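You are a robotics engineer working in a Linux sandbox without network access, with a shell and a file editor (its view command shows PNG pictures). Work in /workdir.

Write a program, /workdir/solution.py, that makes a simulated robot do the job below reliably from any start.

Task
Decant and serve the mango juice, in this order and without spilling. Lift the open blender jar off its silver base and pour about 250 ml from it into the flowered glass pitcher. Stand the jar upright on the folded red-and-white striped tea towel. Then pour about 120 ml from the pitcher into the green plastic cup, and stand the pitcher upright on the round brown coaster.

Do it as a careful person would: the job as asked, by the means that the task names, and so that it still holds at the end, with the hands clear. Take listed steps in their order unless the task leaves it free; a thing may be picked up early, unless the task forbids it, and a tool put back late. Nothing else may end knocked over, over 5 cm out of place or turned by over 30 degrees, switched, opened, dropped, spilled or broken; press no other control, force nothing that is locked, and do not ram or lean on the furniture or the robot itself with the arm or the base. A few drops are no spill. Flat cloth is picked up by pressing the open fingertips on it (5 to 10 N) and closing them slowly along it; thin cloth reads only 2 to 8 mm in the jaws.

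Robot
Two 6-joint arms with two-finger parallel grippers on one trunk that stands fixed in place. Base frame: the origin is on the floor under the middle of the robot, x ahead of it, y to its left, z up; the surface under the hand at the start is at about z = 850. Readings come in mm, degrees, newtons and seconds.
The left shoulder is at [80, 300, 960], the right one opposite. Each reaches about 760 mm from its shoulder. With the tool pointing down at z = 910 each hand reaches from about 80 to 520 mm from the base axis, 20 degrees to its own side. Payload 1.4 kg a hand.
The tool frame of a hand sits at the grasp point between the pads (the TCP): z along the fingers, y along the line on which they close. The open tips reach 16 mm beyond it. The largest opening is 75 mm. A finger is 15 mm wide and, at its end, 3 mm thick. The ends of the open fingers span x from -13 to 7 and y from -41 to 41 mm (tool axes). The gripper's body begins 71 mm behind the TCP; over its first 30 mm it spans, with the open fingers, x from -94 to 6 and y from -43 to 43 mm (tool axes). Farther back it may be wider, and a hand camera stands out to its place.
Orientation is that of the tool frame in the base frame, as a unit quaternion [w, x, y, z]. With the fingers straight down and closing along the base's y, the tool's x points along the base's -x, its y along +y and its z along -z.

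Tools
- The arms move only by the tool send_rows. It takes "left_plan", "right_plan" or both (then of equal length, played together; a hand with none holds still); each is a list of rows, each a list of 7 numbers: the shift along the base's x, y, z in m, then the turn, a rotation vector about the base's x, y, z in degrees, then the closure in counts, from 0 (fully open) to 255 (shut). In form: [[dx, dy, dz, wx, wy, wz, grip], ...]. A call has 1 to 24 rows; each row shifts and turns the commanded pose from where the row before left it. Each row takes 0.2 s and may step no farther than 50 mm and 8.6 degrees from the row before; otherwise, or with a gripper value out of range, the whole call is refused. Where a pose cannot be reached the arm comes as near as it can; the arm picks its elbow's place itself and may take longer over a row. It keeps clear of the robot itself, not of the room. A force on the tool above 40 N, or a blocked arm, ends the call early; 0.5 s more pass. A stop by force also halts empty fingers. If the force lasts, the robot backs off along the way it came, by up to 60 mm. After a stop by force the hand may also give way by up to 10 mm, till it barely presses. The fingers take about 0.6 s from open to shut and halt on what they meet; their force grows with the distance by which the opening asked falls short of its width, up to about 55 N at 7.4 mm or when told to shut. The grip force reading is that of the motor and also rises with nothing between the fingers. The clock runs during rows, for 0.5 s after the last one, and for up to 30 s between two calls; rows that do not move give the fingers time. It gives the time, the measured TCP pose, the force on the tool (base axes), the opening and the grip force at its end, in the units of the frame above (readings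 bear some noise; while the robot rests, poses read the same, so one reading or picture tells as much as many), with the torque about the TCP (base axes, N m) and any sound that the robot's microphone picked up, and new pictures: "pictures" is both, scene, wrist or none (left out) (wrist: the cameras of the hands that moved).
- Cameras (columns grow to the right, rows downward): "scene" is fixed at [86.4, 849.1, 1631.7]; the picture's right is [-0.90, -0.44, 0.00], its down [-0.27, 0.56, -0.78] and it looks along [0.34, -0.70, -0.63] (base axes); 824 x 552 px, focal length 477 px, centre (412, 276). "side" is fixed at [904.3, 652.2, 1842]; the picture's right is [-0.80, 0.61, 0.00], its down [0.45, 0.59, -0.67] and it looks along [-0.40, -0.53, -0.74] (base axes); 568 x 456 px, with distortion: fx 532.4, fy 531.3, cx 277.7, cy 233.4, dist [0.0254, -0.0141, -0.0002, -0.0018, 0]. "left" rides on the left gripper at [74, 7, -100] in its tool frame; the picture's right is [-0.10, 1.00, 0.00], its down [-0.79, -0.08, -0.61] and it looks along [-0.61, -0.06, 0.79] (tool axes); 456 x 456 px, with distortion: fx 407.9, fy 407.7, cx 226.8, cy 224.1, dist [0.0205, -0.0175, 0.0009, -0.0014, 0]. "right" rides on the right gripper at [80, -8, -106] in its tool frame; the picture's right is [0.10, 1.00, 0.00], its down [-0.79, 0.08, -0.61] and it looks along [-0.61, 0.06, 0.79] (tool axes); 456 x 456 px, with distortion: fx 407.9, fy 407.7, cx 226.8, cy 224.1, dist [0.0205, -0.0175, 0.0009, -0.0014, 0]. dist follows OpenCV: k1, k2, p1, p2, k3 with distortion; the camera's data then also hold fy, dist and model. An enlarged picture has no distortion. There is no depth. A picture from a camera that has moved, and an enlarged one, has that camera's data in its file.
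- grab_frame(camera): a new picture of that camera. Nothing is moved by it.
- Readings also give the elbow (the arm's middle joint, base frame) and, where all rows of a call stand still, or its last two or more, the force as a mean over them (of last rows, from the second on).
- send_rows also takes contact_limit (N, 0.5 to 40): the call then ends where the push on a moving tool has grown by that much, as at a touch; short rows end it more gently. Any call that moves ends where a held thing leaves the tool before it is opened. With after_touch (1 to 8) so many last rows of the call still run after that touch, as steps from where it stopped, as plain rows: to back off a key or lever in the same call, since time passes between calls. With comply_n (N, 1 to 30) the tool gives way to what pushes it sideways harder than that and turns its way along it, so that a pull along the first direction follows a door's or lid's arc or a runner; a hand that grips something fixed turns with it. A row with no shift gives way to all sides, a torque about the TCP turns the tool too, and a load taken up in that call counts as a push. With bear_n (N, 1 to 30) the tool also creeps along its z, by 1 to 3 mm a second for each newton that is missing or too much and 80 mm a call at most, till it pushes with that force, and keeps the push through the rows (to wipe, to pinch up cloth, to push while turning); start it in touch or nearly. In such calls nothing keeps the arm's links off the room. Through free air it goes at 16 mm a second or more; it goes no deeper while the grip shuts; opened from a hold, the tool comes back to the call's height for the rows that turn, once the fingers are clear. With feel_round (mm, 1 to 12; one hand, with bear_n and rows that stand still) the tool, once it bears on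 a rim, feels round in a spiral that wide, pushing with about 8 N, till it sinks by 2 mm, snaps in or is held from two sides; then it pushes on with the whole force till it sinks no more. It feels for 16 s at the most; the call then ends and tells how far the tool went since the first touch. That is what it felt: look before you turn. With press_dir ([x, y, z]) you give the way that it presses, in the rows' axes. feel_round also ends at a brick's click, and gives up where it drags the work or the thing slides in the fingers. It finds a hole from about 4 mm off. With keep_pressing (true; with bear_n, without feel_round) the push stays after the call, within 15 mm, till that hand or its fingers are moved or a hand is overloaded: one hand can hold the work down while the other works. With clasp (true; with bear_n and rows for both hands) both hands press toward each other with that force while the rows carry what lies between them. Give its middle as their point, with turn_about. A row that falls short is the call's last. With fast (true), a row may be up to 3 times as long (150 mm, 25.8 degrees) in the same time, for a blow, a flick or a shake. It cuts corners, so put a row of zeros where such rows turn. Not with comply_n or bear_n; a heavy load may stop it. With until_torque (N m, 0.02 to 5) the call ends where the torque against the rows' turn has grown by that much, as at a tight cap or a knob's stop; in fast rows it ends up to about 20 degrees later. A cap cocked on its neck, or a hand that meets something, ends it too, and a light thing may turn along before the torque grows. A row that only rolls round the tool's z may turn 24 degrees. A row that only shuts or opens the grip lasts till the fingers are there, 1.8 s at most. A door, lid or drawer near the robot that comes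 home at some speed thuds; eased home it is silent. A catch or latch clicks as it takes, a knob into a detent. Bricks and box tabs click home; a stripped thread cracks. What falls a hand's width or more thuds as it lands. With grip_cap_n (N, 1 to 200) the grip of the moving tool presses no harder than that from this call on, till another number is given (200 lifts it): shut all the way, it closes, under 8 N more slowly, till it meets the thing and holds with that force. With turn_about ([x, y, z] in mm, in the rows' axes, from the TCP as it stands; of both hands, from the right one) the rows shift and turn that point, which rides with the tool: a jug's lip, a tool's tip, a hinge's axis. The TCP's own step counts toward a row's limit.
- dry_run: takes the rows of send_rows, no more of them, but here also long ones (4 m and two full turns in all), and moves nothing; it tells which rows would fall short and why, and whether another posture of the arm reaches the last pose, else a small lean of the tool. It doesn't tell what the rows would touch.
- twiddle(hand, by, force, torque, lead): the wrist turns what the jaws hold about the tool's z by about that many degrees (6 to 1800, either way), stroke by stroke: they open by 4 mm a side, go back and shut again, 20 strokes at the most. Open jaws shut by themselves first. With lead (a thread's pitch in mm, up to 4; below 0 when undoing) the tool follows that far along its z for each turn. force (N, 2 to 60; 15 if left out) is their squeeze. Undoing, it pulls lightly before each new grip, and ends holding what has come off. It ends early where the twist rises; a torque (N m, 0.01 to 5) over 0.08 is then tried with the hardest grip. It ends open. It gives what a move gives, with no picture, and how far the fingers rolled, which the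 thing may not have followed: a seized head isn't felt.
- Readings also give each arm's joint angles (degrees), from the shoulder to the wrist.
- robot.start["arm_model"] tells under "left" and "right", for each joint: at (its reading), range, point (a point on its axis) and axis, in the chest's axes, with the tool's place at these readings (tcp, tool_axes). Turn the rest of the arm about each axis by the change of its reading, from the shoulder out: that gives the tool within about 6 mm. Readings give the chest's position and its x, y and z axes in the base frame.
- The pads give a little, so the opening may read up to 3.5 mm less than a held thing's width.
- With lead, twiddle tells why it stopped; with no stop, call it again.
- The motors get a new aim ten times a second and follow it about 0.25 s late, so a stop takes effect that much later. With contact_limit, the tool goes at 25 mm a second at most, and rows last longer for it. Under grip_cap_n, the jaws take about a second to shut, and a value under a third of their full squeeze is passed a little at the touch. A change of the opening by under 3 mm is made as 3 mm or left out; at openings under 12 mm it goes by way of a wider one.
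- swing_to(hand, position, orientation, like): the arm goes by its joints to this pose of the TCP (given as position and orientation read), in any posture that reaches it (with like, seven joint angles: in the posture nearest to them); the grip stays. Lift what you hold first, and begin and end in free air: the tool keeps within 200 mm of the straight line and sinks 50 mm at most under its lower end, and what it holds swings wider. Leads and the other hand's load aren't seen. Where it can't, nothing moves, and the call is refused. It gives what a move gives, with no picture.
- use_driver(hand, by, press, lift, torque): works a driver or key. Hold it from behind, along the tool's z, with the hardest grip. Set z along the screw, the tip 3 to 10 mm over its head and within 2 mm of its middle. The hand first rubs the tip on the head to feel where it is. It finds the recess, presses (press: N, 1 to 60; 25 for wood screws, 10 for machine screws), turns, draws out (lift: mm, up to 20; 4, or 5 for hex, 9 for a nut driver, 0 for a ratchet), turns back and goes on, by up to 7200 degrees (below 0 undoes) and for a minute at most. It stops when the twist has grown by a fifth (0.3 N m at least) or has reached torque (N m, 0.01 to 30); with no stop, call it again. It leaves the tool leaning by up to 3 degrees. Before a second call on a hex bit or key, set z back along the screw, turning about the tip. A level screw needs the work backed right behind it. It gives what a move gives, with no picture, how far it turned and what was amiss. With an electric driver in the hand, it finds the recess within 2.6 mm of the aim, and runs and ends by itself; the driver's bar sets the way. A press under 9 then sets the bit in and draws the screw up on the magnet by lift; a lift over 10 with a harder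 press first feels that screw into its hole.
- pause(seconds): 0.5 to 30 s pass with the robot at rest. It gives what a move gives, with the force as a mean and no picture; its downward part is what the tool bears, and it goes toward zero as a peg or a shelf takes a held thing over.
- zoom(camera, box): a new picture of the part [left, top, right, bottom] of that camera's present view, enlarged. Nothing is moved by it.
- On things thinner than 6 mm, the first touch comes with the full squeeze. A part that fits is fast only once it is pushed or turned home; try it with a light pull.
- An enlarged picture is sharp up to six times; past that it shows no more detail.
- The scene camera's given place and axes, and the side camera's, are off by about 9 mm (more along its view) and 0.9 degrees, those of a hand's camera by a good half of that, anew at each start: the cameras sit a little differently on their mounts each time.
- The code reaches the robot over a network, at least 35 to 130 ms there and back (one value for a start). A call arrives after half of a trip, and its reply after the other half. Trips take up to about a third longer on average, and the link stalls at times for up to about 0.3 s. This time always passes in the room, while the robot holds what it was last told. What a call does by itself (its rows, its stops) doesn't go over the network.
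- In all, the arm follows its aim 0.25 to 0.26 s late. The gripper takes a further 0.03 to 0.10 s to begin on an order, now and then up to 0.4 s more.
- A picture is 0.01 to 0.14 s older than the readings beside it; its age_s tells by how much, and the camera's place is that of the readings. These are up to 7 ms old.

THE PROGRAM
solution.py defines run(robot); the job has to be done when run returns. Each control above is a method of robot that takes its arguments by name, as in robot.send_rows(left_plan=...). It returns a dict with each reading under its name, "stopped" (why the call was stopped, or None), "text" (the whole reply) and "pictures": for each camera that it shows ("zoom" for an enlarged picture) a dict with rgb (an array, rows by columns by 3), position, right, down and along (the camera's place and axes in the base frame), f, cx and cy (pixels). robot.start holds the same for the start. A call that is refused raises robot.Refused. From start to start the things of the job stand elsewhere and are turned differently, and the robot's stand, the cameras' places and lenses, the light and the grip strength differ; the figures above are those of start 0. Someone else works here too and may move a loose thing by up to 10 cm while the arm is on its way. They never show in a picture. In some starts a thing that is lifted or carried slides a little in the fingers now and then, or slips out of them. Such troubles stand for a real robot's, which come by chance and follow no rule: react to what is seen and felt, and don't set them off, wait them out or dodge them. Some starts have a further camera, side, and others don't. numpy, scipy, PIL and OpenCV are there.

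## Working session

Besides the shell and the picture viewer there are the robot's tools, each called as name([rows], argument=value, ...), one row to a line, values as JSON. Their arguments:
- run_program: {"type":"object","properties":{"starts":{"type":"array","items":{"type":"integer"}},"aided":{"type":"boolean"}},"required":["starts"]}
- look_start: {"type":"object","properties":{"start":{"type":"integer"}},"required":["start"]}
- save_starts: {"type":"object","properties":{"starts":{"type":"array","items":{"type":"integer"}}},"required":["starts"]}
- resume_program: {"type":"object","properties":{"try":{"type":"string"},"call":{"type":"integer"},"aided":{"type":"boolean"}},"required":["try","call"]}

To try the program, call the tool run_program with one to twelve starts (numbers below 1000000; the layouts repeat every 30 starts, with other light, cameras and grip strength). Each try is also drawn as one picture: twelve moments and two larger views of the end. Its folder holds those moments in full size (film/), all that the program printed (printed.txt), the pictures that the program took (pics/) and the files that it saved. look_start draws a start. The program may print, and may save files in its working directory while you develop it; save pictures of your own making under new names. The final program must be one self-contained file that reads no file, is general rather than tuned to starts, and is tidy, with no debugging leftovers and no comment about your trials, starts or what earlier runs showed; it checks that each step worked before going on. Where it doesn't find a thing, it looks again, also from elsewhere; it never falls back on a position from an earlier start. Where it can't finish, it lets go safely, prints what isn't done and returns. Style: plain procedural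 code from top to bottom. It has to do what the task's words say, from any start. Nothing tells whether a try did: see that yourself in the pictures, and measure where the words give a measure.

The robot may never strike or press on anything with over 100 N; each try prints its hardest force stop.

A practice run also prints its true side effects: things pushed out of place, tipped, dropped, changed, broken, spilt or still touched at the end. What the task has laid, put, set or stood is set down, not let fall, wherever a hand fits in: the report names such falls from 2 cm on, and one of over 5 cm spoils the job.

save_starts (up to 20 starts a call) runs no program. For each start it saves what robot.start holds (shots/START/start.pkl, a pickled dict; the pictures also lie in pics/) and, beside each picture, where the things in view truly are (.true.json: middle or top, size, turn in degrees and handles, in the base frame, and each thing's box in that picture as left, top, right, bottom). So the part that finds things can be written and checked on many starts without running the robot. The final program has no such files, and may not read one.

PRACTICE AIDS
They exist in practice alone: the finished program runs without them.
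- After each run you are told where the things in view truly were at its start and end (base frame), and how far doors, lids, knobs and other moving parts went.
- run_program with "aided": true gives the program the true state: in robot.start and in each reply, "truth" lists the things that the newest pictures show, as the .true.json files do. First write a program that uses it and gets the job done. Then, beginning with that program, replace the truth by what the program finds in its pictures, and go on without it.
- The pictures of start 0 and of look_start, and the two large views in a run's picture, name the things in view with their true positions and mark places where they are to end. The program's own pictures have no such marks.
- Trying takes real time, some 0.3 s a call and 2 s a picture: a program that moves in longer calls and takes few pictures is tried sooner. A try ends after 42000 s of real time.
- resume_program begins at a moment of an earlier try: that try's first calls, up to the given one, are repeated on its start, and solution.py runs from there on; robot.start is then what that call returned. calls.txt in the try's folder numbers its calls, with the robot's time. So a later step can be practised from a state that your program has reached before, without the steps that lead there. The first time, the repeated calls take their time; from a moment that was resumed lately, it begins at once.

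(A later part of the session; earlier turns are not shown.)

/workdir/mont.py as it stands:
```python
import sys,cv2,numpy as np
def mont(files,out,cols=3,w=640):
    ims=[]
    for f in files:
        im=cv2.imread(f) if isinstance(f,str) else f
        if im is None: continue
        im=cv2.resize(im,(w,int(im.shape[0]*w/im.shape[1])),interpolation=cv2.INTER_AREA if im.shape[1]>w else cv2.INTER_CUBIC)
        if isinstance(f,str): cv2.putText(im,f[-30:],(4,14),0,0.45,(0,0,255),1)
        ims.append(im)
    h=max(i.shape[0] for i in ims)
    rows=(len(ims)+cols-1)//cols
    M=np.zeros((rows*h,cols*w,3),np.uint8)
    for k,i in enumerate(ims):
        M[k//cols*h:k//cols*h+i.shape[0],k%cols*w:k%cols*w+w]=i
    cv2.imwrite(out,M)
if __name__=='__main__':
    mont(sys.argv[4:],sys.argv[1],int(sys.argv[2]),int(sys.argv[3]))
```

View /workdir/v/a.jpg

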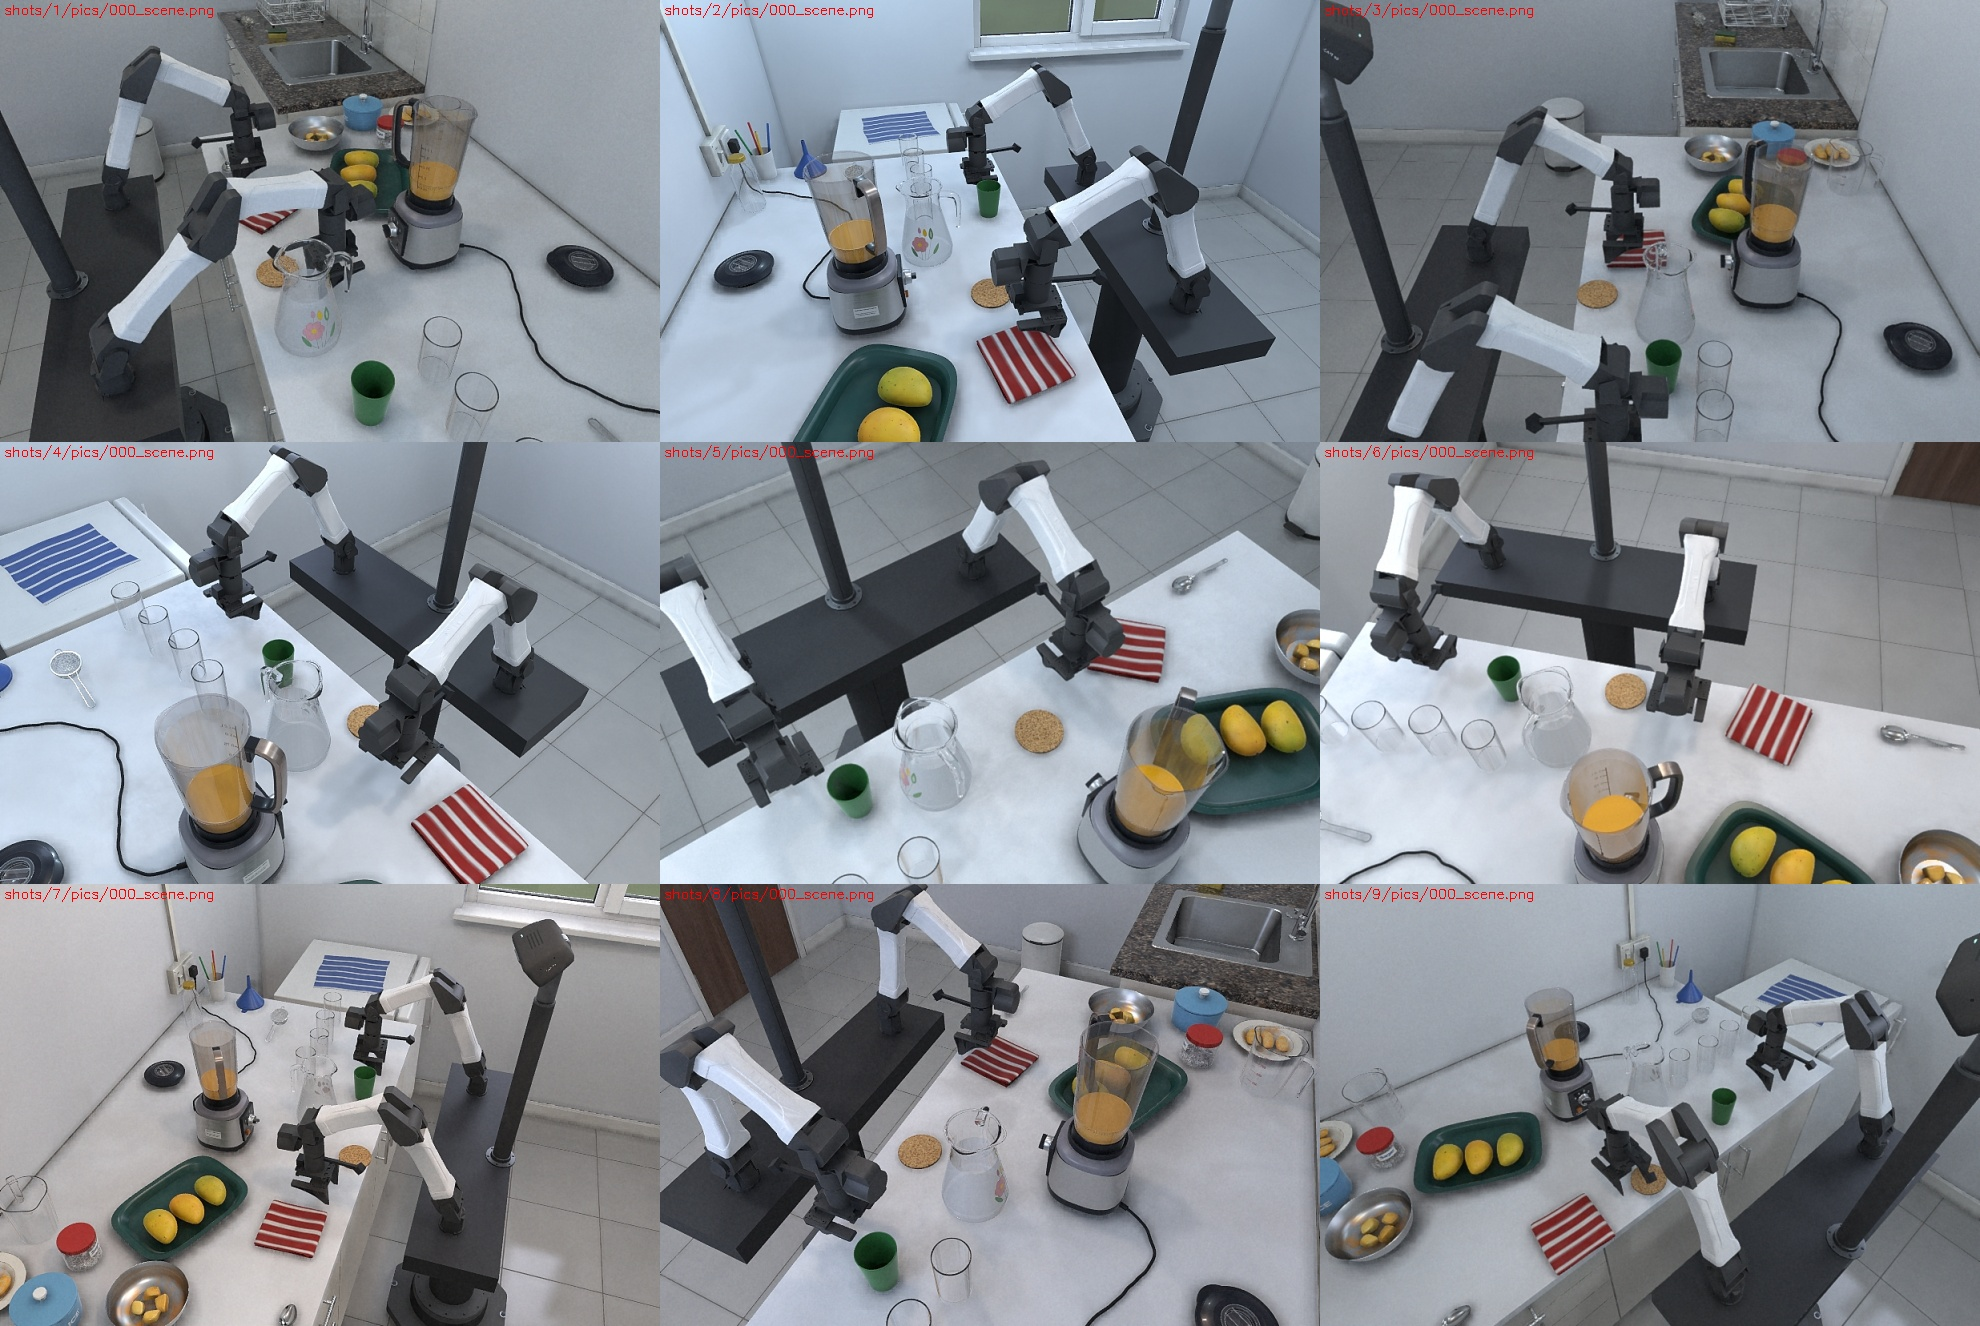

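```bash
cd /workdir; python3 mont.py v/a.jpg 4 500 shots/{10,11,12,13,14,15,16,17,18,19,20,21,22,23,24,25,26,27,28,29}/pics/000_scene.png; python3 - <<'E'
import pickle
for s in range(30):
    d=pickle.load(open(f'/workdir/shots/{s}/start.pkl','rb'))
    p=d['pictures']
    print(s,p['side']['position'],p['side']['f'],p['side']['rgb'].shape,p['scene']['rgb'].shape,p['left']['f'],p['left']['rgb'].shape,d['left_position'],d['right_position'],d['chest position'])
E
```

```text
0 [ 904.3  652.2 1842. ] 532.4 (456, 568, 3) (552, 824, 3) 407.9 (456, 456, 3) [397.6, 298.2, 885.3] [397.3, -299.7, 884.2] [0.2, 0.1, 959.9]
1 [1027.5  429.4 1727.4] 545.4 (456, 568, 3) (552, 824, 3) 407.9 (456, 456, 3) [396.7, 302.8, 884.5] [489.2, -196.1, 882.6] [-0.1, -0.0, 960.2]
2 [ 690.8  106.9 2064.7] 503.4 (456, 568, 3) (552, 824, 3) 407.9 (456, 456, 3) [397.2, 300.0, 886.8] [398.9, -299.6, 885.9] [0.1, -0.1, 959.8]
3 [ 985.   535.6 1766.6] 555.2 (456, 568, 3) (552, 824, 3) 407.9 (456, 456, 3) [396.9, 302.3, 885.7] [398.2, -302.5, 884.6] [-0.0, -0.0, 959.9]
4 [1065.2 -811.4 1892.4] 617.6 (456, 568, 3) (552, 824, 3) 407.9 (456, 456, 3) [397.7, 300.2, 884.9] [396.4, -298.0, 884.0] [0.1, -0.1, 959.9]
5 [ 114.4  519.  1941.4] 399.4 (456, 568, 3) (552, 824, 3) 407.9 (456, 456, 3) [396.8, 302.9, 885.1] [302.9, -299.9, 884.3] [0.1, 0.1, 960.0]
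6 [ 925.5 -264.7 1959.1] 617.6 (456, 568, 3) (552, 824, 3) 407.9 (456, 456, 3) [398.3, 300.7, 885.1] [396.3, -302.6, 884.2] [0.1, -0.1, 960.0]
7 [ 987.5 -452.6 1725.8] 617.6 (456, 568, 3) (552, 824, 3) 407.9 (456, 456, 3) [399.4, 302.0, 885.7] [396.6, -302.1, 884.5] [-0.1, -0.1, 960.0]
8 [ 413.3  798.5 1649.4] 396.1 (456, 568, 3) (552, 824, 3) 407.9 (456, 456, 3) [306.7, 300.5, 884.8] [305.9, -300.9, 884.2] [-0.0, 0.1, 959.8]
9 [ 393.2 1177.5 2001.2] 558.9 (456, 568, 3) (552, 824, 3) 407.9 (456, 456, 3) [399.0, 299.7, 885.4] [398.0, -302.6, 884.2] [0.2, -0.0, 960.1]
10 [ 910.1  788.1 1737.1] 500.7 (456, 568, 3) (552, 824, 3) 407.9 (456, 456, 3) [398.2, 300.1, 885.9] [398.1, -302.8, 884.6] [-0.1, 0.2, 960.0]
11 [1116.6  371.6 1727.9] 617.6 (456, 568, 3) (552, 824, 3) 407.9 (456, 456, 3) [396.8, 300.9, 885.3] [398.9, -302.7, 884.4] [0.0, 0.0, 960.0]
12 [ 990.   464.8 1935.5] 591.5 (456, 568, 3) (552, 824, 3) 407.9 (456, 456, 3) [396.7, 302.5, 885.8] [398.4, -302.9, 884.6] [0.0, -0.1, 960.0]
13 [ 214.  1961.4 2235. ] 617.6 (456, 568, 3) (552, 824, 3) 407.9 (456, 456, 3) [400.4, 301.1, 886.7] [398.0, -301.4, 884.5] [-0.2, 0.0, 960.0]
14 [ 774.2  672.8 1728.5] 473.3 (456, 568, 3) (552, 824, 3) 407.9 (456, 456, 3) [400.3, 299.9, 886.6] [393.7, -299.9, 884.3] [0.1, 0.1, 960.0]
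15 [1016.8 -224.5 1889.1] 617.6 (456, 568, 3) (552, 824, 3) 407.9 (456, 456, 3) [399.9, 299.9, 887.3] [399.1, -299.5, 886.1] [0.1, 0.1, 959.9]
16 [ 516.9  731.1 1927.5] 512.6 (456, 568, 3) (552, 824, 3) 407.9 (456, 456, 3) [306.3, 298.1, 884.8] [397.7, -299.7, 884.3] [-0.0, 0.2, 960.0]
17 [ 150.5  818.2 1666.3] 371.9 (456, 568, 3) (552, 824, 3) 407.9 (456, 456, 3) [399.0, 299.1, 885.9] [397.3, -299.8, 884.2] [0.3, -0.1, 960.1]
18 [1051.1 -350.2 1734. ] 617.6 (456, 568, 3) (552, 824, 3) 407.9 (456, 456, 3) [306.7, 302.4, 884.5] [396.9, -301.0, 884.1] [-0.0, -0.0, 959.9]
19 [ 723.4 -695.3 2137.4] 617.6 (456, 568, 3) (552, 824, 3) 407.9 (456, 456, 3) [397.7, 299.5, 884.5] [397.8, -299.5, 883.3] [-0.1, 0.1, 959.9]
20 [ 137.8  945.4 2187.9] 617.6 (456, 568, 3) (552, 824, 3) 407.9 (456, 456, 3) [398.2, 299.2, 885.2] [393.3, -300.0, 884.4] [0.0, -0.0, 960.0]
21 [ 577.  -281.8 1990.4] 537.8 (456, 568, 3) (552, 824, 3) 407.9 (456, 456, 3) [396.9, 297.8, 887.0] [398.2, -299.9, 885.6] [0.1, 0.1, 959.9]
22 [ 770.   695.8 2109.5] 617.6 (456, 568, 3) (552, 824, 3) 407.9 (456, 456, 3) [397.5, 301.1, 884.8] [305.7, -302.0, 884.2] [0.2, -0.0, 960.0]
23 [1026.3  149.  1887.7] 573.4 (456, 568, 3) (552, 824, 3) 407.9 (456, 456, 3) [398.3, 298.7, 885.0] [376.7, -408.4, 884.7] [-0.1, -0.0, 960.0]
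24 [ 880.3 -539.  1752.1] 617.6 (456, 568, 3) (552, 824, 3) 407.9 (456, 456, 3) [399.7, 300.6, 886.2] [394.4, -302.3, 885.4] [0.1, 0.0, 960.0]
25 [ 170.4  876.1 1585.9] 388.0 (456, 568, 3) (552, 824, 3) 407.9 (456, 456, 3) [396.6, 298.5, 884.7] [396.3, -300.1, 884.3] [0.2, -0.0, 960.0]
26 [ 549.7 1162.3 1988.9] 559.3 (456, 568, 3) (552, 824, 3) 407.9 (456, 456, 3) [393.6, 300.6, 889.4] [397.4, -299.7, 884.5] [0.0, -0.0, 959.9]
27 [ 273.5  739.5 1908.3] 397.8 (456, 568, 3) (552, 824, 3) 407.9 (456, 456, 3) [399.7, 300.8, 885.5] [398.1, -301.5, 884.5] [0.1, -0.0, 960.0]
28 [  85.5 1078.9 1875.6] 562.3 (456, 568, 3) (552, 824, 3) 407.9 (456, 456, 3) [397.2, 300.1, 885.4] [396.5, -299.8, 884.4] [-0.0, -0.0, 959.9]
29 [1040.8   77.3 1940.2] 608.6 (456, 568, 3) (552, 824, 3) 407.9 (456, 456, 3) [396.8, 299.7, 885.0] [397.4, -298.3, 884.7] [0.1, 0.2, 960.1]
```

View /workdir/v/a.jpg

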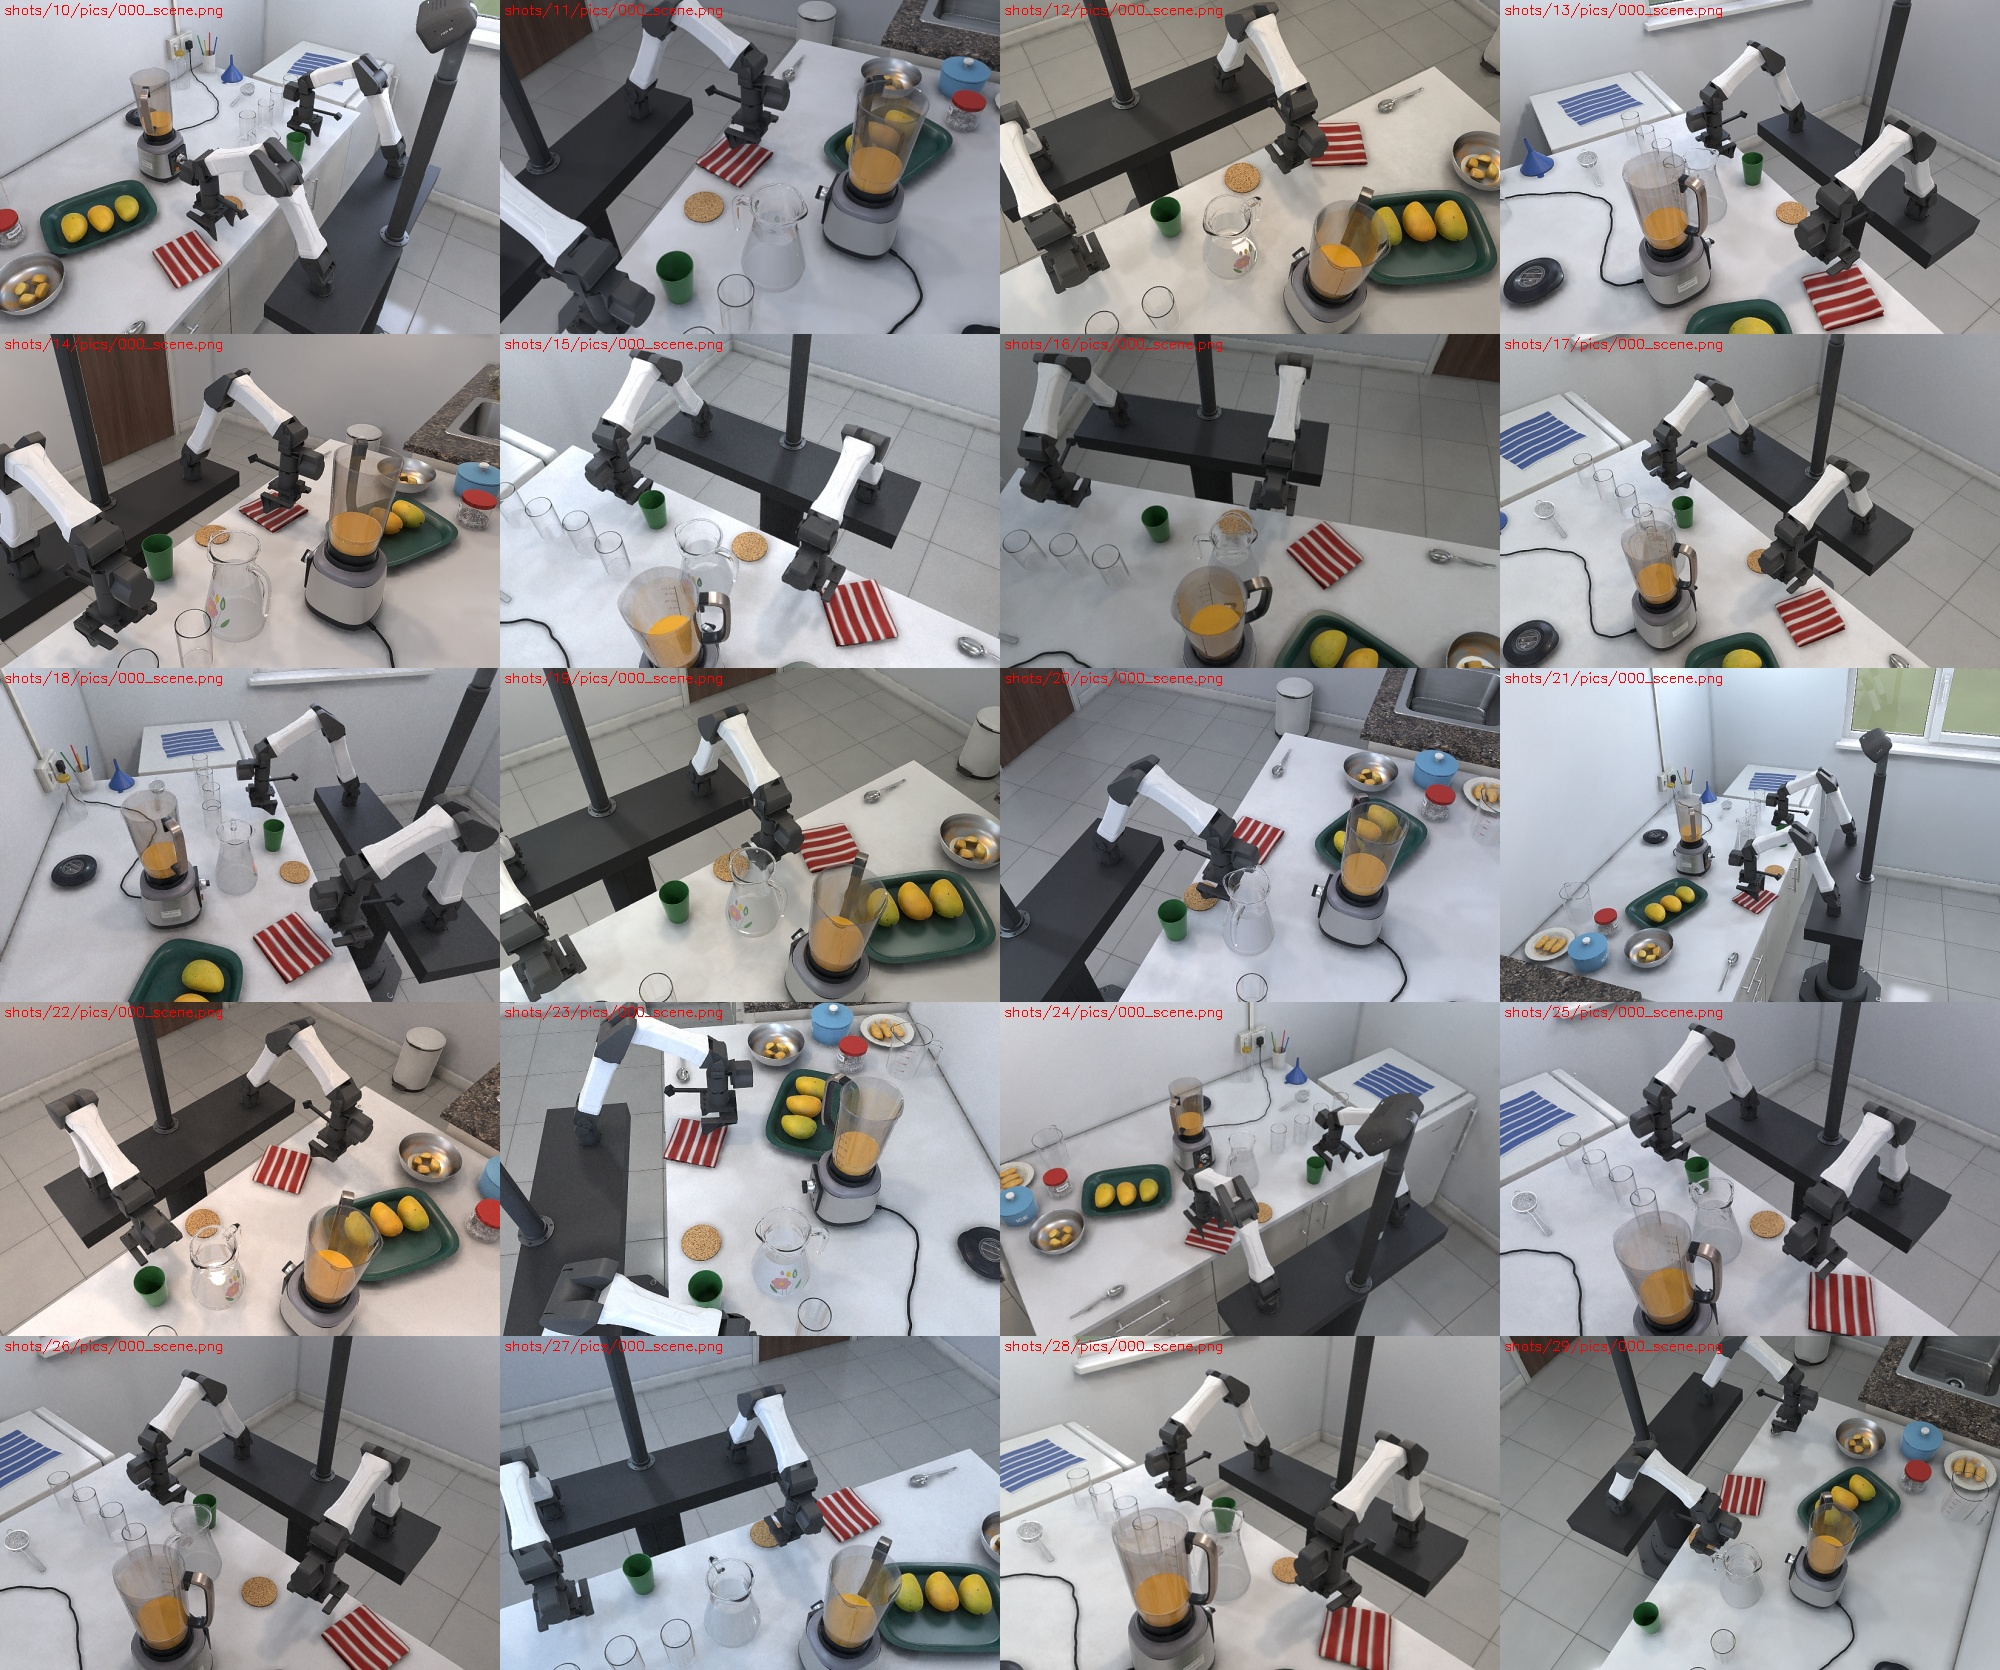

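```bash
cd /workdir; cat > solution.py <<'E'
import numpy as np, pickle
def run(robot):
    st=robot.start
    print(st.keys())
    print(type(st['truth']), str(st['truth'])[:1500])
    out=[]
    def proj(c,P):
        d=np.array(P)-c['position']
        return np.array([c['cx']+c['f']*d@c['right']/(d@c['along']), c['cy']+c['f']*d@c['down']/(d@c['along'])]), d@c['along']
    tr=st['truth']
    if isinstance(tr,dict): tr=tr.get('things',tr)
    for cam in ['scene','side']:
        c=st['pictures'][cam]
        for t in tr:
            if t['name'] in('blender jar','flowered glass pitcher','plastic cup'):
                u,z=proj(c,t['centre'])
                r=c['f']/z*(170 if t['name']!='plastic cup' else 90)
                try:
                    z=robot.zoom(camera=cam,box=[int(u[0]-r),int(u[1]-r),int(u[0]+r),int(u[1]+r)])
                    print(cam,t['name'],z['text'],{k:(v if k!='rgb' else v.shape) for k,v in z['pictures']['zoom'].items()})
                    out.append((cam,t,z['pictures']['zoom']))
                except robot.Refused as e: print(e)
    pickle.dump(out,open('zooms.pkl','wb'))
E
```

```text
(no output)
```

run_program(starts=[1,2,14], aided=true)

```text
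start 1: the program ran to its end; ended at 0 s after 6 calls; force stops 0; side effects: none; picture: runs/003_start1/film.png
truly, at the start (base frame, mm): blender jar middle [777.0, -130.0, 1116.0], turned 123.0 degrees; flowered glass pitcher middle [452.0, -306.0, 958.0], turned 5.0 degrees; folded tea towel middle [441.0, 144.0, 858.0], turned 33.0 degrees; plastic cup middle [487.0, -512.0, 900.0], turned 11.0 degrees; coaster middle [420.0, -113.0, 853.0], turned -64.0 degrees; spoon middle [390.0, 450.0, 859.0], turned -90.0 degrees; blender speed dial middle [695.0, -150.0, 936.0], turned to 0.0 degrees (shut 0.0, open 120.0); blender base middle [790.0, -150.0, 931.0], turned -90.0 degrees; drinking glass middle [635.0, -480.0, 912.0], turned -90.0 degrees; steel bowl middle [710.0, 460.0, 882.0], turned -90.0 degrees; mango piece middle [695.0, 487.0, 866.0], turned -153.0 degrees; mango middle [718.0, 98.0, 883.0], turned -28.0 degrees; mango middle [750.0, 177.0, 884.0], turned -20.0 degrees; mango piece middle [736.0, 476.0, 868.0], turned 119.0 degrees; mango middle [790.0, 251.0, 884.0], turned -32.0 degrees; green tray middle [781.0, 164.0, 864.0], turned -115.0 degrees
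truly, at the end (base frame, mm): blender jar middle [777.0, -130.0, 1116.0], turned 123.0 degrees; flowered glass pitcher middle [452.0, -306.0, 958.0], turned 5.0 degrees; folded tea towel middle [441.0, 144.0, 858.0], turned 33.0 degrees; plastic cup middle [487.0, -512.0, 900.0], turned 11.0 degrees; coaster middle [420.0, -113.0, 853.0], turned -64.0 degrees; spoon middle [390.0, 450.0, 859.0], turned -90.0 degrees; blender speed dial middle [695.0, -150.0, 936.0], turned to 0.0 degrees (shut 0.0, open 120.0); blender base middle [790.0, -150.0, 931.0], turned -90.0 degrees; drinking glass middle [635.0, -480.0, 912.0], turned -90.0 degrees; steel bowl middle [710.0, 460.0, 882.0], turned -90.0 degrees; mango piece middle [695.0, 487.0, 866.0], turned -153.0 degrees; mango middle [718.0, 98.0, 883.0], turned -28.0 degrees; mango middle [750.0, 177.0, 884.0], turned -20.0 degrees; mango piece middle [736.0, 476.0, 868.0], turned 119.0 degrees; mango middle [790.0, 251.0, 884.0], turned -32.0 degrees; green tray middle [781.0, 164.0, 864.0], turned -115.0 degrees
truly, parts that move: blender speed dial turns from 0 (shut) to 120 (open) degrees: 0 at the start, 0 to 0 on the way, 0 at the end; blender rotor turns from 0 (shut) to 360 (open) degrees: -1.3 at the start, -1.3 to -1.3 on the way, -1.3 at the end; pulse button slides from 0 (shut) to 3 (open) mm: -0 at the start, -0 to -0 on the way, -0 at the end; second counter drawer slides from 0 (shut) to 475 (open) mm: 0 at the start, 0 to 0 on the way, 0 at the end
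, 950.0]}, {'name': 'coaster', 'centre': [420.0, -113.0, 853.0], 'size': [100.0, 100.0, 6.0], 'yaw': -64.0, 'tilt': 0, 'foot_top_z': [850.0, 856.0]}, {'name': 'spoon', 'centre': [390.0, 450.0, 859.0], 'size': [189.0, 39.0, 18.0], 'yaw': -90.0, 'tilt': 0, 'foot_top_z': [850.0, 868.0], 'handles': [[390.0, 476.0, 858.0]]}, {'name': 'blender speed dial', 'centre': [695.0, -150.0, 936.0], 'handles': [[684.0, -150.0, 936.0]], 'moves': 'turns', 'axis': [1.0, 0.0, 0.0], 'pivot': [706.0, -150.0, 936.0], 'now': 0.0, 'shut_open': [0.0, 120.0]}, {'name': 'blender base', 'centre': [790.0, -150.0, 931.0], 'size': [165.0, 166.0, 163.0], 'yaw': -90.0, 'tilt': 0, 'foot_top_z': [850.0, 1013.0]}, {'name': 'drinking glass', 'centre': [635.0, -480.0, 912.0], 'size': [68.0, 66.0, 125.0], 'yaw': -90.0, 'tilt': 0, 'foot_top_z': [850.0, 975.0]}, {'name': 's
scene blender jar 2.88 times; it has an f, cx and cy of its own {'position': array([ 262.5, -894.8, 1625.2]), 'right': array([ 0.9472, -0.3205,  0.    ]), 'down': array([-0.1958, -0.5788, -0.7916]), 'along': array([ 0.2537,  0.7498, -0.611 ]), 'f': 1654.9, 'cx': 19.6, 'cy': 506.0, 'age_s': 0.088, 'rgb': (552, 824, 3)}
scene flowered glass pitcher 2.53 times; it has an f, cx and cy of its own {'position': array([ 262.5, -894.8, 1625.2]), 'right': array([ 0.9472, -0.3205,  0.    ]), 'down': array([-0.1958, -0.5788, -0.7916]), 'along': array([ 0.2537,  0.7498, -0.611 ]), 'f': 1457.6, 'cx': 427.2, 'cy': 32.9, 'age_s': 0.082, 'rgb': (552, 824, 3)}
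567 is not a number from 0 to 552
side blender jar 2.05 times; it has an f, cx and cy of its own {'position': array([1027.5,  429.4, 1727.4]), 'right': array([-0.7686,  0.6398,  0.    ]), 'down': array([ 0.3825,  0.4595, -0.8016]), 'along': array([-0.5128, -0.6161, -0.5979]), 'f': 1118.5, 'cx': 504.4, 'cy': 43.9, 'age_s': 0.113, 'rgb': (453, 568, 3)}
side flowered glass pitcher 2.96 times; it has an f, cx and cy of its own {'position': array([1027.5,  429.4, 1727.4]), 'right': array([-0.7686,  0.6398,  0.    ]), 'down': array([ 0.3825,  0.4595, -0.8016]), 'along': array([-0.5128, -0.6161, -0.5979]), 'f': 1613.2, 'cx': 322.7, 'cy': 149.2, 'age_s': 0.106, 'rgb': (453, 568, 3)}
side plastic cup 6.20 times; it has an f, cx and cy of its own {'position': array([1027.5,  429.4, 1727.4]), 'right': array([-0.7686,  0.6398,  0.    ]), 'down': array([ 0.3825,  0.4595, -0.8016]), 'along': array([-0.5128, -0.6161, -0.5979]), 'f': 3380.8, 'cx': 755.4, 'cy': 169.8, 'age_s': 0.106, 'rgb': (453, 568, 3)}

start 2: the program ran to its end; ended at 1 s after 6 calls; force stops 0; side effects: none; picture: runs/003_start2/film.png
truly, at the start (base frame, mm): blender jar middle [777.0, 170.0, 1116.0], turned 123.0 degrees; flowered glass pitcher middle [624.0, -30.0, 958.0], turned 171.0 degrees; folded tea towel middle [476.0, 364.0, 858.0], turned 11.0 degrees; plastic cup middle [432.0, -190.0, 900.0], turned 91.0 degrees; coaster middle [502.0, 160.0, 853.0], turned -6.0 degrees; drinking glass middle [625.0, -300.0, 912.0], turned -70.0 degrees; drinking glass middle [635.0, -180.0, 912.0], turned -90.0 degrees; drinking glass middle [640.0, -420.0, 912.0], turned -50.0 degrees; pulse button middle [703.0, 170.0, 902.0], slid to -0.0 (shut 0.0, open 3.0); blender speed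 dial middle [695.0, 150.0, 936.0], turned to 0.0 degrees (shut 0.0, open 120.0); mango middle [718.0, 398.0, 883.0], turned -28.0 degrees; drinking glass middle [650.0, -550.0, 912.0], turned -30.0 degrees; mango middle [750.0, 477.0, 884.0], turned -20.0 degrees; right counter cupboard door middle [364.0, -393.0, 485.0], turned to 0.0 degrees (shut 0.0, open 108.0); green tray middle [781.0, 464.0, 864.0], turned -115.0 degrees; blender base middle [790.0, 150.0, 931.0], turned -90.0 degrees
truly, at the end (base frame, mm): blender jar middle [777.0, 170.0, 1116.0], turned 123.0 degrees; flowered glass pitcher middle [624.0, -30.0, 958.0], turned 171.0 degrees; folded tea towel middle [476.0, 364.0, 858.0], turned 11.0 degrees; plastic cup middle [432.0, -190.0, 900.0], turned 91.0 degrees; coaster middle [502.0, 160.0, 853.0], turned -6.0 degrees; drinking glass middle [625.0, -300.0, 912.0], turned -70.0 degrees; drinking glass middle [635.0, -180.0, 912.0], turned -90.0 degrees; drinking glass middle [640.0, -420.0, 912.0], turned -50.0 degrees; pulse button middle [703.0, 170.0, 902.0], slid to -0.0 (shut 0.0, open 3.0); blender speed dial middle [695.0, 150.0, 936.0], turned to 0.0 degrees (shut 0.0, open 120.0); mango middle [718.0, 398.0, 883.0], turned -28.0 degrees; drinking glass middle [650.0, -550.0, 912.0], turned -30.0 degrees; mango middle [750.0, 477.0, 884.0], turned -20.0 degrees; right counter cupboard door middle [364.0, -393.0, 485.0], turned to 0.0 degrees (shut 0.0, open 108.0); green tray middle [781.0, 464.0, 864.0], turned -115.0 degrees; blender base middle [790.0, 150.0, 931.0], turned -90.0 degrees
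truly, parts that move: pulse button slides from 0 (shut) to 3 (open) mm: -0 at the start, -0 to -0 on the way, -0 at the end; blender speed dial turns from 0 (shut) to 120 (open) degrees: 0 at the start, 0 to 0 on the way, 0 at the end; right counter cupboard door turns from 0 (shut) to 108 (open) degrees: 0 at the start, 0 to 0 on the way, 0 at the end
, 975.0]}, {'name': 'drinking glass', 'centre': [635.0, -180.0, 912.0], 'size': [68.0, 66.0, 125.0], 'yaw': -90.0, 'tilt': 0, 'foot_top_z': [850.0, 975.0]}, {'name': 'drinking glass', 'centre': [640.0, -420.0, 912.0], 'size': [68.0, 66.0, 125.0], 'yaw': -50.0, 'tilt': 0, 'foot_top_z': [850.0, 975.0]}, {'name': 'pulse button', 'centre': [703.0, 170.0, 902.0], 'handles': [[700.0, 170.0, 902.0]], 'moves': 'slides', 'axis': [1.0, 0.0, 0.0], 'now': -0.0, 'shut_open': [0.0, 3.0]}, {'name': 'blender speed dial', 'centre': [695.0, 150.0, 936.0], 'handles': [[684.0
scene blender jar 2.60 times; it has an f, cx and cy of its own {'position': array([ 672.3,  894.3, 1604.2]), 'right': array([-0.9809,  0.1946,  0.    ]), 'down': array([ 0.1106,  0.5575, -0.8228]), 'along': array([-0.1601, -0.807 , -0.5684]), 'f': 1373.2, 'cx': 809.1, 'cy': 263.0, 'age_s': 0.101, 'rgb': (552, 824, 3)}
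scene flowered glass pitcher 3.45 times; it has an f, cx and cy of its own {'position': array([ 672.3,  894.3, 1604.2]), 'right': array([-0.9809,  0.1946,  0.    ]), 'down': array([ 0.1106,  0.5575, -0.8228]), 'along': array([-0.1601, -0.807 , -0.5684]), 'f': 1819.5, 'cx': 629.4, 'cy': 258.8, 'age_s': 0.101, 'rgb': (552, 824, 3)}
scene plastic cup 7.67 times; it has an f, cx and cy of its own {'position': array([ 672.3,  894.3, 1604.2]), 'right': array([-0.9809,  0.1946,  0.    ]), 'down': array([ 0.1106,  0.5575, -0.8228]), 'along': array([-0.1601, -0.807 , -0.5684]), 'f': 4043.3, 'cx': 339.2, 'cy': 437.0, 'age_s': 0.114, 'rgb': (552, 824, 3)}
side blender jar 2.46 times; it has an f, cx and cy of its own {'position': array([ 690.8,  106.9, 2064.7]), 'right': array([0.1574, 0.9875, 0.    ]), 'down': array([ 0.98  , -0.1562, -0.1231]), 'along': array([-0.1216,  0.0194, -0.9924]), 'f': 1240.8, 'cx': 184.5, 'cy': -26.3, 'age_s': 0.099, 'rgb': (453, 568, 3)}
side flowered glass pitcher 2.92 times; it has an f, cx and cy of its own {'position': array([ 690.8,  106.9, 2064.7]), 'right': array([0.1574, 0.9875, 0.    ]), 'down': array([ 0.98  , -0.1562, -0.1231]), 'along': array([-0.1216,  0.0194, -0.9924]), 'f': 1469.9, 'cx': 479.2, 'cy': 106.4, 'age_s': 0.113, 'rgb': (453, 568, 3)}
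side plastic cup 5.89 times; it has an f, cx and cy of its own {'position': array([ 690.8,  106.9, 2064.7]), 'right': array([0.1574, 0.9875, 0.    ]), 'down': array([ 0.98  , -0.1562, -0.1231]), 'along': array([-0.1216,  0.0194, -0.9924]), 'f': 2963.4, 'cx': 1120.3, 'cy': 390.5, 'age_s': 0.103, 'rgb': (453, 568, 3)}

start 14: the program ran to its end; ended at 0 s after 6 calls; force stops 0; side effects: none; picture: runs/003_start14/film.png
truly, at the start (base frame, mm): blender jar middle [727.0, 120.0, 1116.0], turned 123.0 degrees; flowered glass pitcher middle [590.0, -96.0, 958.0], turned -7.0 degrees; folded tea towel middle [398.0, 307.0, 858.0], turned -10.0 degrees; plastic cup middle [332.0, -94.0, 900.0], turned -138.0 degrees; coaster middle [332.0, 98.0, 853.0], turned -133.0 degrees; drinking glass middle [575.0, -350.0, 912.0], turned -70.0 degrees; drinking glass middle [585.0, -230.0, 912.0], turned -90.0 degrees; drinking glass middle [590.0, -470.0, 912.0], turned -50.0 degrees; mango middle [668.0, 348.0, 883.0], turned -28.0 degrees; blender speed dial middle [645.0, 100.0, 936.0], turned to 0.0 degrees (shut 0.0, open 120.0); mango middle [700.0, 427.0, 884.0], turned -20.0 degrees; green tray middle [731.0, 414.0, 864.0], turned -115.0 degrees; drinking glass middle [600.0, -600.0, 912.0], turned -30.0 degrees; spoon middle [340.0, 700.0, 859.0], turned -90.0 degrees; blender base middle [740.0, 100.0, 931.0], turned -90.0 degrees; mango middle [740.0, 501.0, 884.0], turned -32.0 degrees
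truly, at the end (base frame, mm): blender jar middle [727.0, 120.0, 1116.0], turned 123.0 degrees; flowered glass pitcher middle [590.0, -96.0, 958.0], turned -7.0 degrees; folded tea towel middle [398.0, 307.0, 858.0], turned -10.0 degrees; plastic cup middle [332.0, -94.0, 900.0], turned -138.0 degrees; coaster middle [332.0, 98.0, 853.0], turned -133.0 degrees; drinking glass middle [575.0, -350.0, 912.0], turned -70.0 degrees; drinking glass middle [585.0, -230.0, 912.0], turned -90.0 degrees; drinking glass middle [590.0, -470.0, 912.0], turned -50.0 degrees; mango middle [668.0, 348.0, 883.0], turned -28.0 degrees; blender speed dial middle [645.0, 100.0, 936.0], turned to 0.0 degrees (shut 0.0, open 120.0); mango middle [700.0, 427.0, 884.0], turned -20.0 degrees; green tray middle [731.0, 414.0, 864.0], turned -115.0 degrees; drinking glass middle [600.0, -600.0, 912.0], turned -30.0 degrees; spoon middle [340.0, 700.0, 859.0], turned -90.0 degrees; blender base middle [740.0, 100.0, 931.0], turned -90.0 degrees; mango middle [740.0, 501.0, 884.0], turned -32.0 degrees
truly, parts that move: blender speed dial turns from 0 (shut) to 120 (open) degrees: 0 at the start, 0 to 0 on the way, 0 at the end; pulse button slides from 0 (shut) to 3 (open) mm: -0 at the start, -0 to -0 on the way, -0 at the end
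ot_top_z': [850.0, 950.0]}, {'name': 'coaster', 'centre': [332.0, 98.0, 853.0], 'size': [100.0, 100.0, 6.0], 'yaw': -133.0, 'tilt': 0, 'foot_top_z': [850.0, 856.0]}, {'name': 'drinking glass', 'centre': [575.0, -350.0, 912.0], 'size': [68.0, 66.0, 125.0], 'yaw': -70.0, 'tilt': 0, 'foot_top_z': [850.0, 975.0]}, {'name': 'drinking glass', 'centre': [585.0, -230.0, 912.0], 'size': [68.0, 66.0, 125.0], 'yaw': -90.0, 'tilt': 0, 'foot_top_z': [850.0, 975.0]}, {'name': 'drinking glass', 'centre': [590.0, -470.0, 912.0], 'size': [68.0, 66.0, 125.0], 'yaw': -50.0, 'tilt': 0, 'foot_top_z': [850.0, 975.0]}, {'name': 'mango', 'centre': [668.0, 348.0, 883.0], 'size': [106.0, 72.0, 58.0], 'yaw': -28.0, 'tilt': 0, 'foot_top_z': [854.0, 912.0]}, {'name': 'blender speed dial', 'centre': [645.0, 100.0, 936.0], 'handles': [[634.0, 100.0, 936.0]], 'moves': 'turns', 'a
scene blender jar 1.97 times; it has an f, cx and cy of its own {'position': array([ 970.4, -553.2, 1571.7]), 'right': array([0.793 , 0.6092, 0.    ]), 'down': array([ 0.3307, -0.4305, -0.8398]), 'along': array([-0.5116,  0.666 , -0.5429]), 'f': 1333.0, 'cx': 60.1, 'cy': 256.3, 'age_s': 0.101, 'rgb': (552, 824, 3)}
570 is not a number from 0 to 552
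scene plastic cup 4.52 times; it has an f, cx and cy of its own {'position': array([ 970.4, -553.2, 1571.7]), 'right': array([0.793 , 0.6092, 0.    ]), 'down': array([ 0.3307, -0.4305, -0.8398]), 'along': array([-0.5116,  0.666 , -0.5429]), 'f': 3059.4, 'cx': 1108.8, 'cy': -199.1, 'age_s': 0.11, 'rgb': (552, 824, 3)}
side blender jar 2.25 times; it has an f, cx and cy of its own {'position': array([ 774.2,  672.8, 1728.5]), 'right': array([-0.9187,  0.395 ,  0.    ]), 'down': array([ 0.2682,  0.6237, -0.7342]), 'along': array([-0.29  , -0.6745, -0.6789]), 'f': 1066.9, 'cx': 516.0, 'cy': 104.7, 'age_s': 0.087, 'rgb': (453, 568, 3)}
side flowered glass pitcher 3.08 times; it has an f, cx and cy of its own {'position': array([ 774.2,  672.8, 1728.5]), 'right': array([-0.9187,  0.395 ,  0.    ]), 'down': array([ 0.2682,  0.6237, -0.7342]), 'along': array([-0.29  , -0.6745, -0.6789]), 'f': 1456.4, 'cx': 462.4, 'cy': 180.0, 'age_s': 0.08, 'rgb': (453, 568, 3)}
side plastic cup 6.37 times; it has an f, cx and cy of its own {'position': array([ 774.2,  672.8, 1728.5]), 'right': array([-0.9187,  0.395 ,  0.    ]), 'down': array([ 0.2682,  0.6237, -0.7342]), 'along': array([-0.29  , -0.6745, -0.6789]), 'f': 3015.6, 'cx': 30.3, 'cy': 200.2, 'age_s': 0.087, 'rgb': (453, 568, 3)}
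```

```bash
cd /workdir; ls runs/003_start1 runs/003_start1/pics; python3 mont.py v/a.jpg 2 824 runs/003_start1/pics/00[12]*.png runs/003_start2/pics/00[12]*.png
```

```text
runs/003_start1:
calls.txt
film
film.png
pics
printed.txt
solution.py
zooms.pkl

runs/003_start1/pics:
000_left.json
000_left.png
000_right.json
000_right.png
000_scene.json
000_scene.png
000_side.json
000_side.png
001_zoom.json
001_zoom.png
002_zoom.json
002_zoom.png
003_zoom.json
003_zoom.png
004_zoom.json
004_zoom.png
005_zoom.json
005_zoom.png
```

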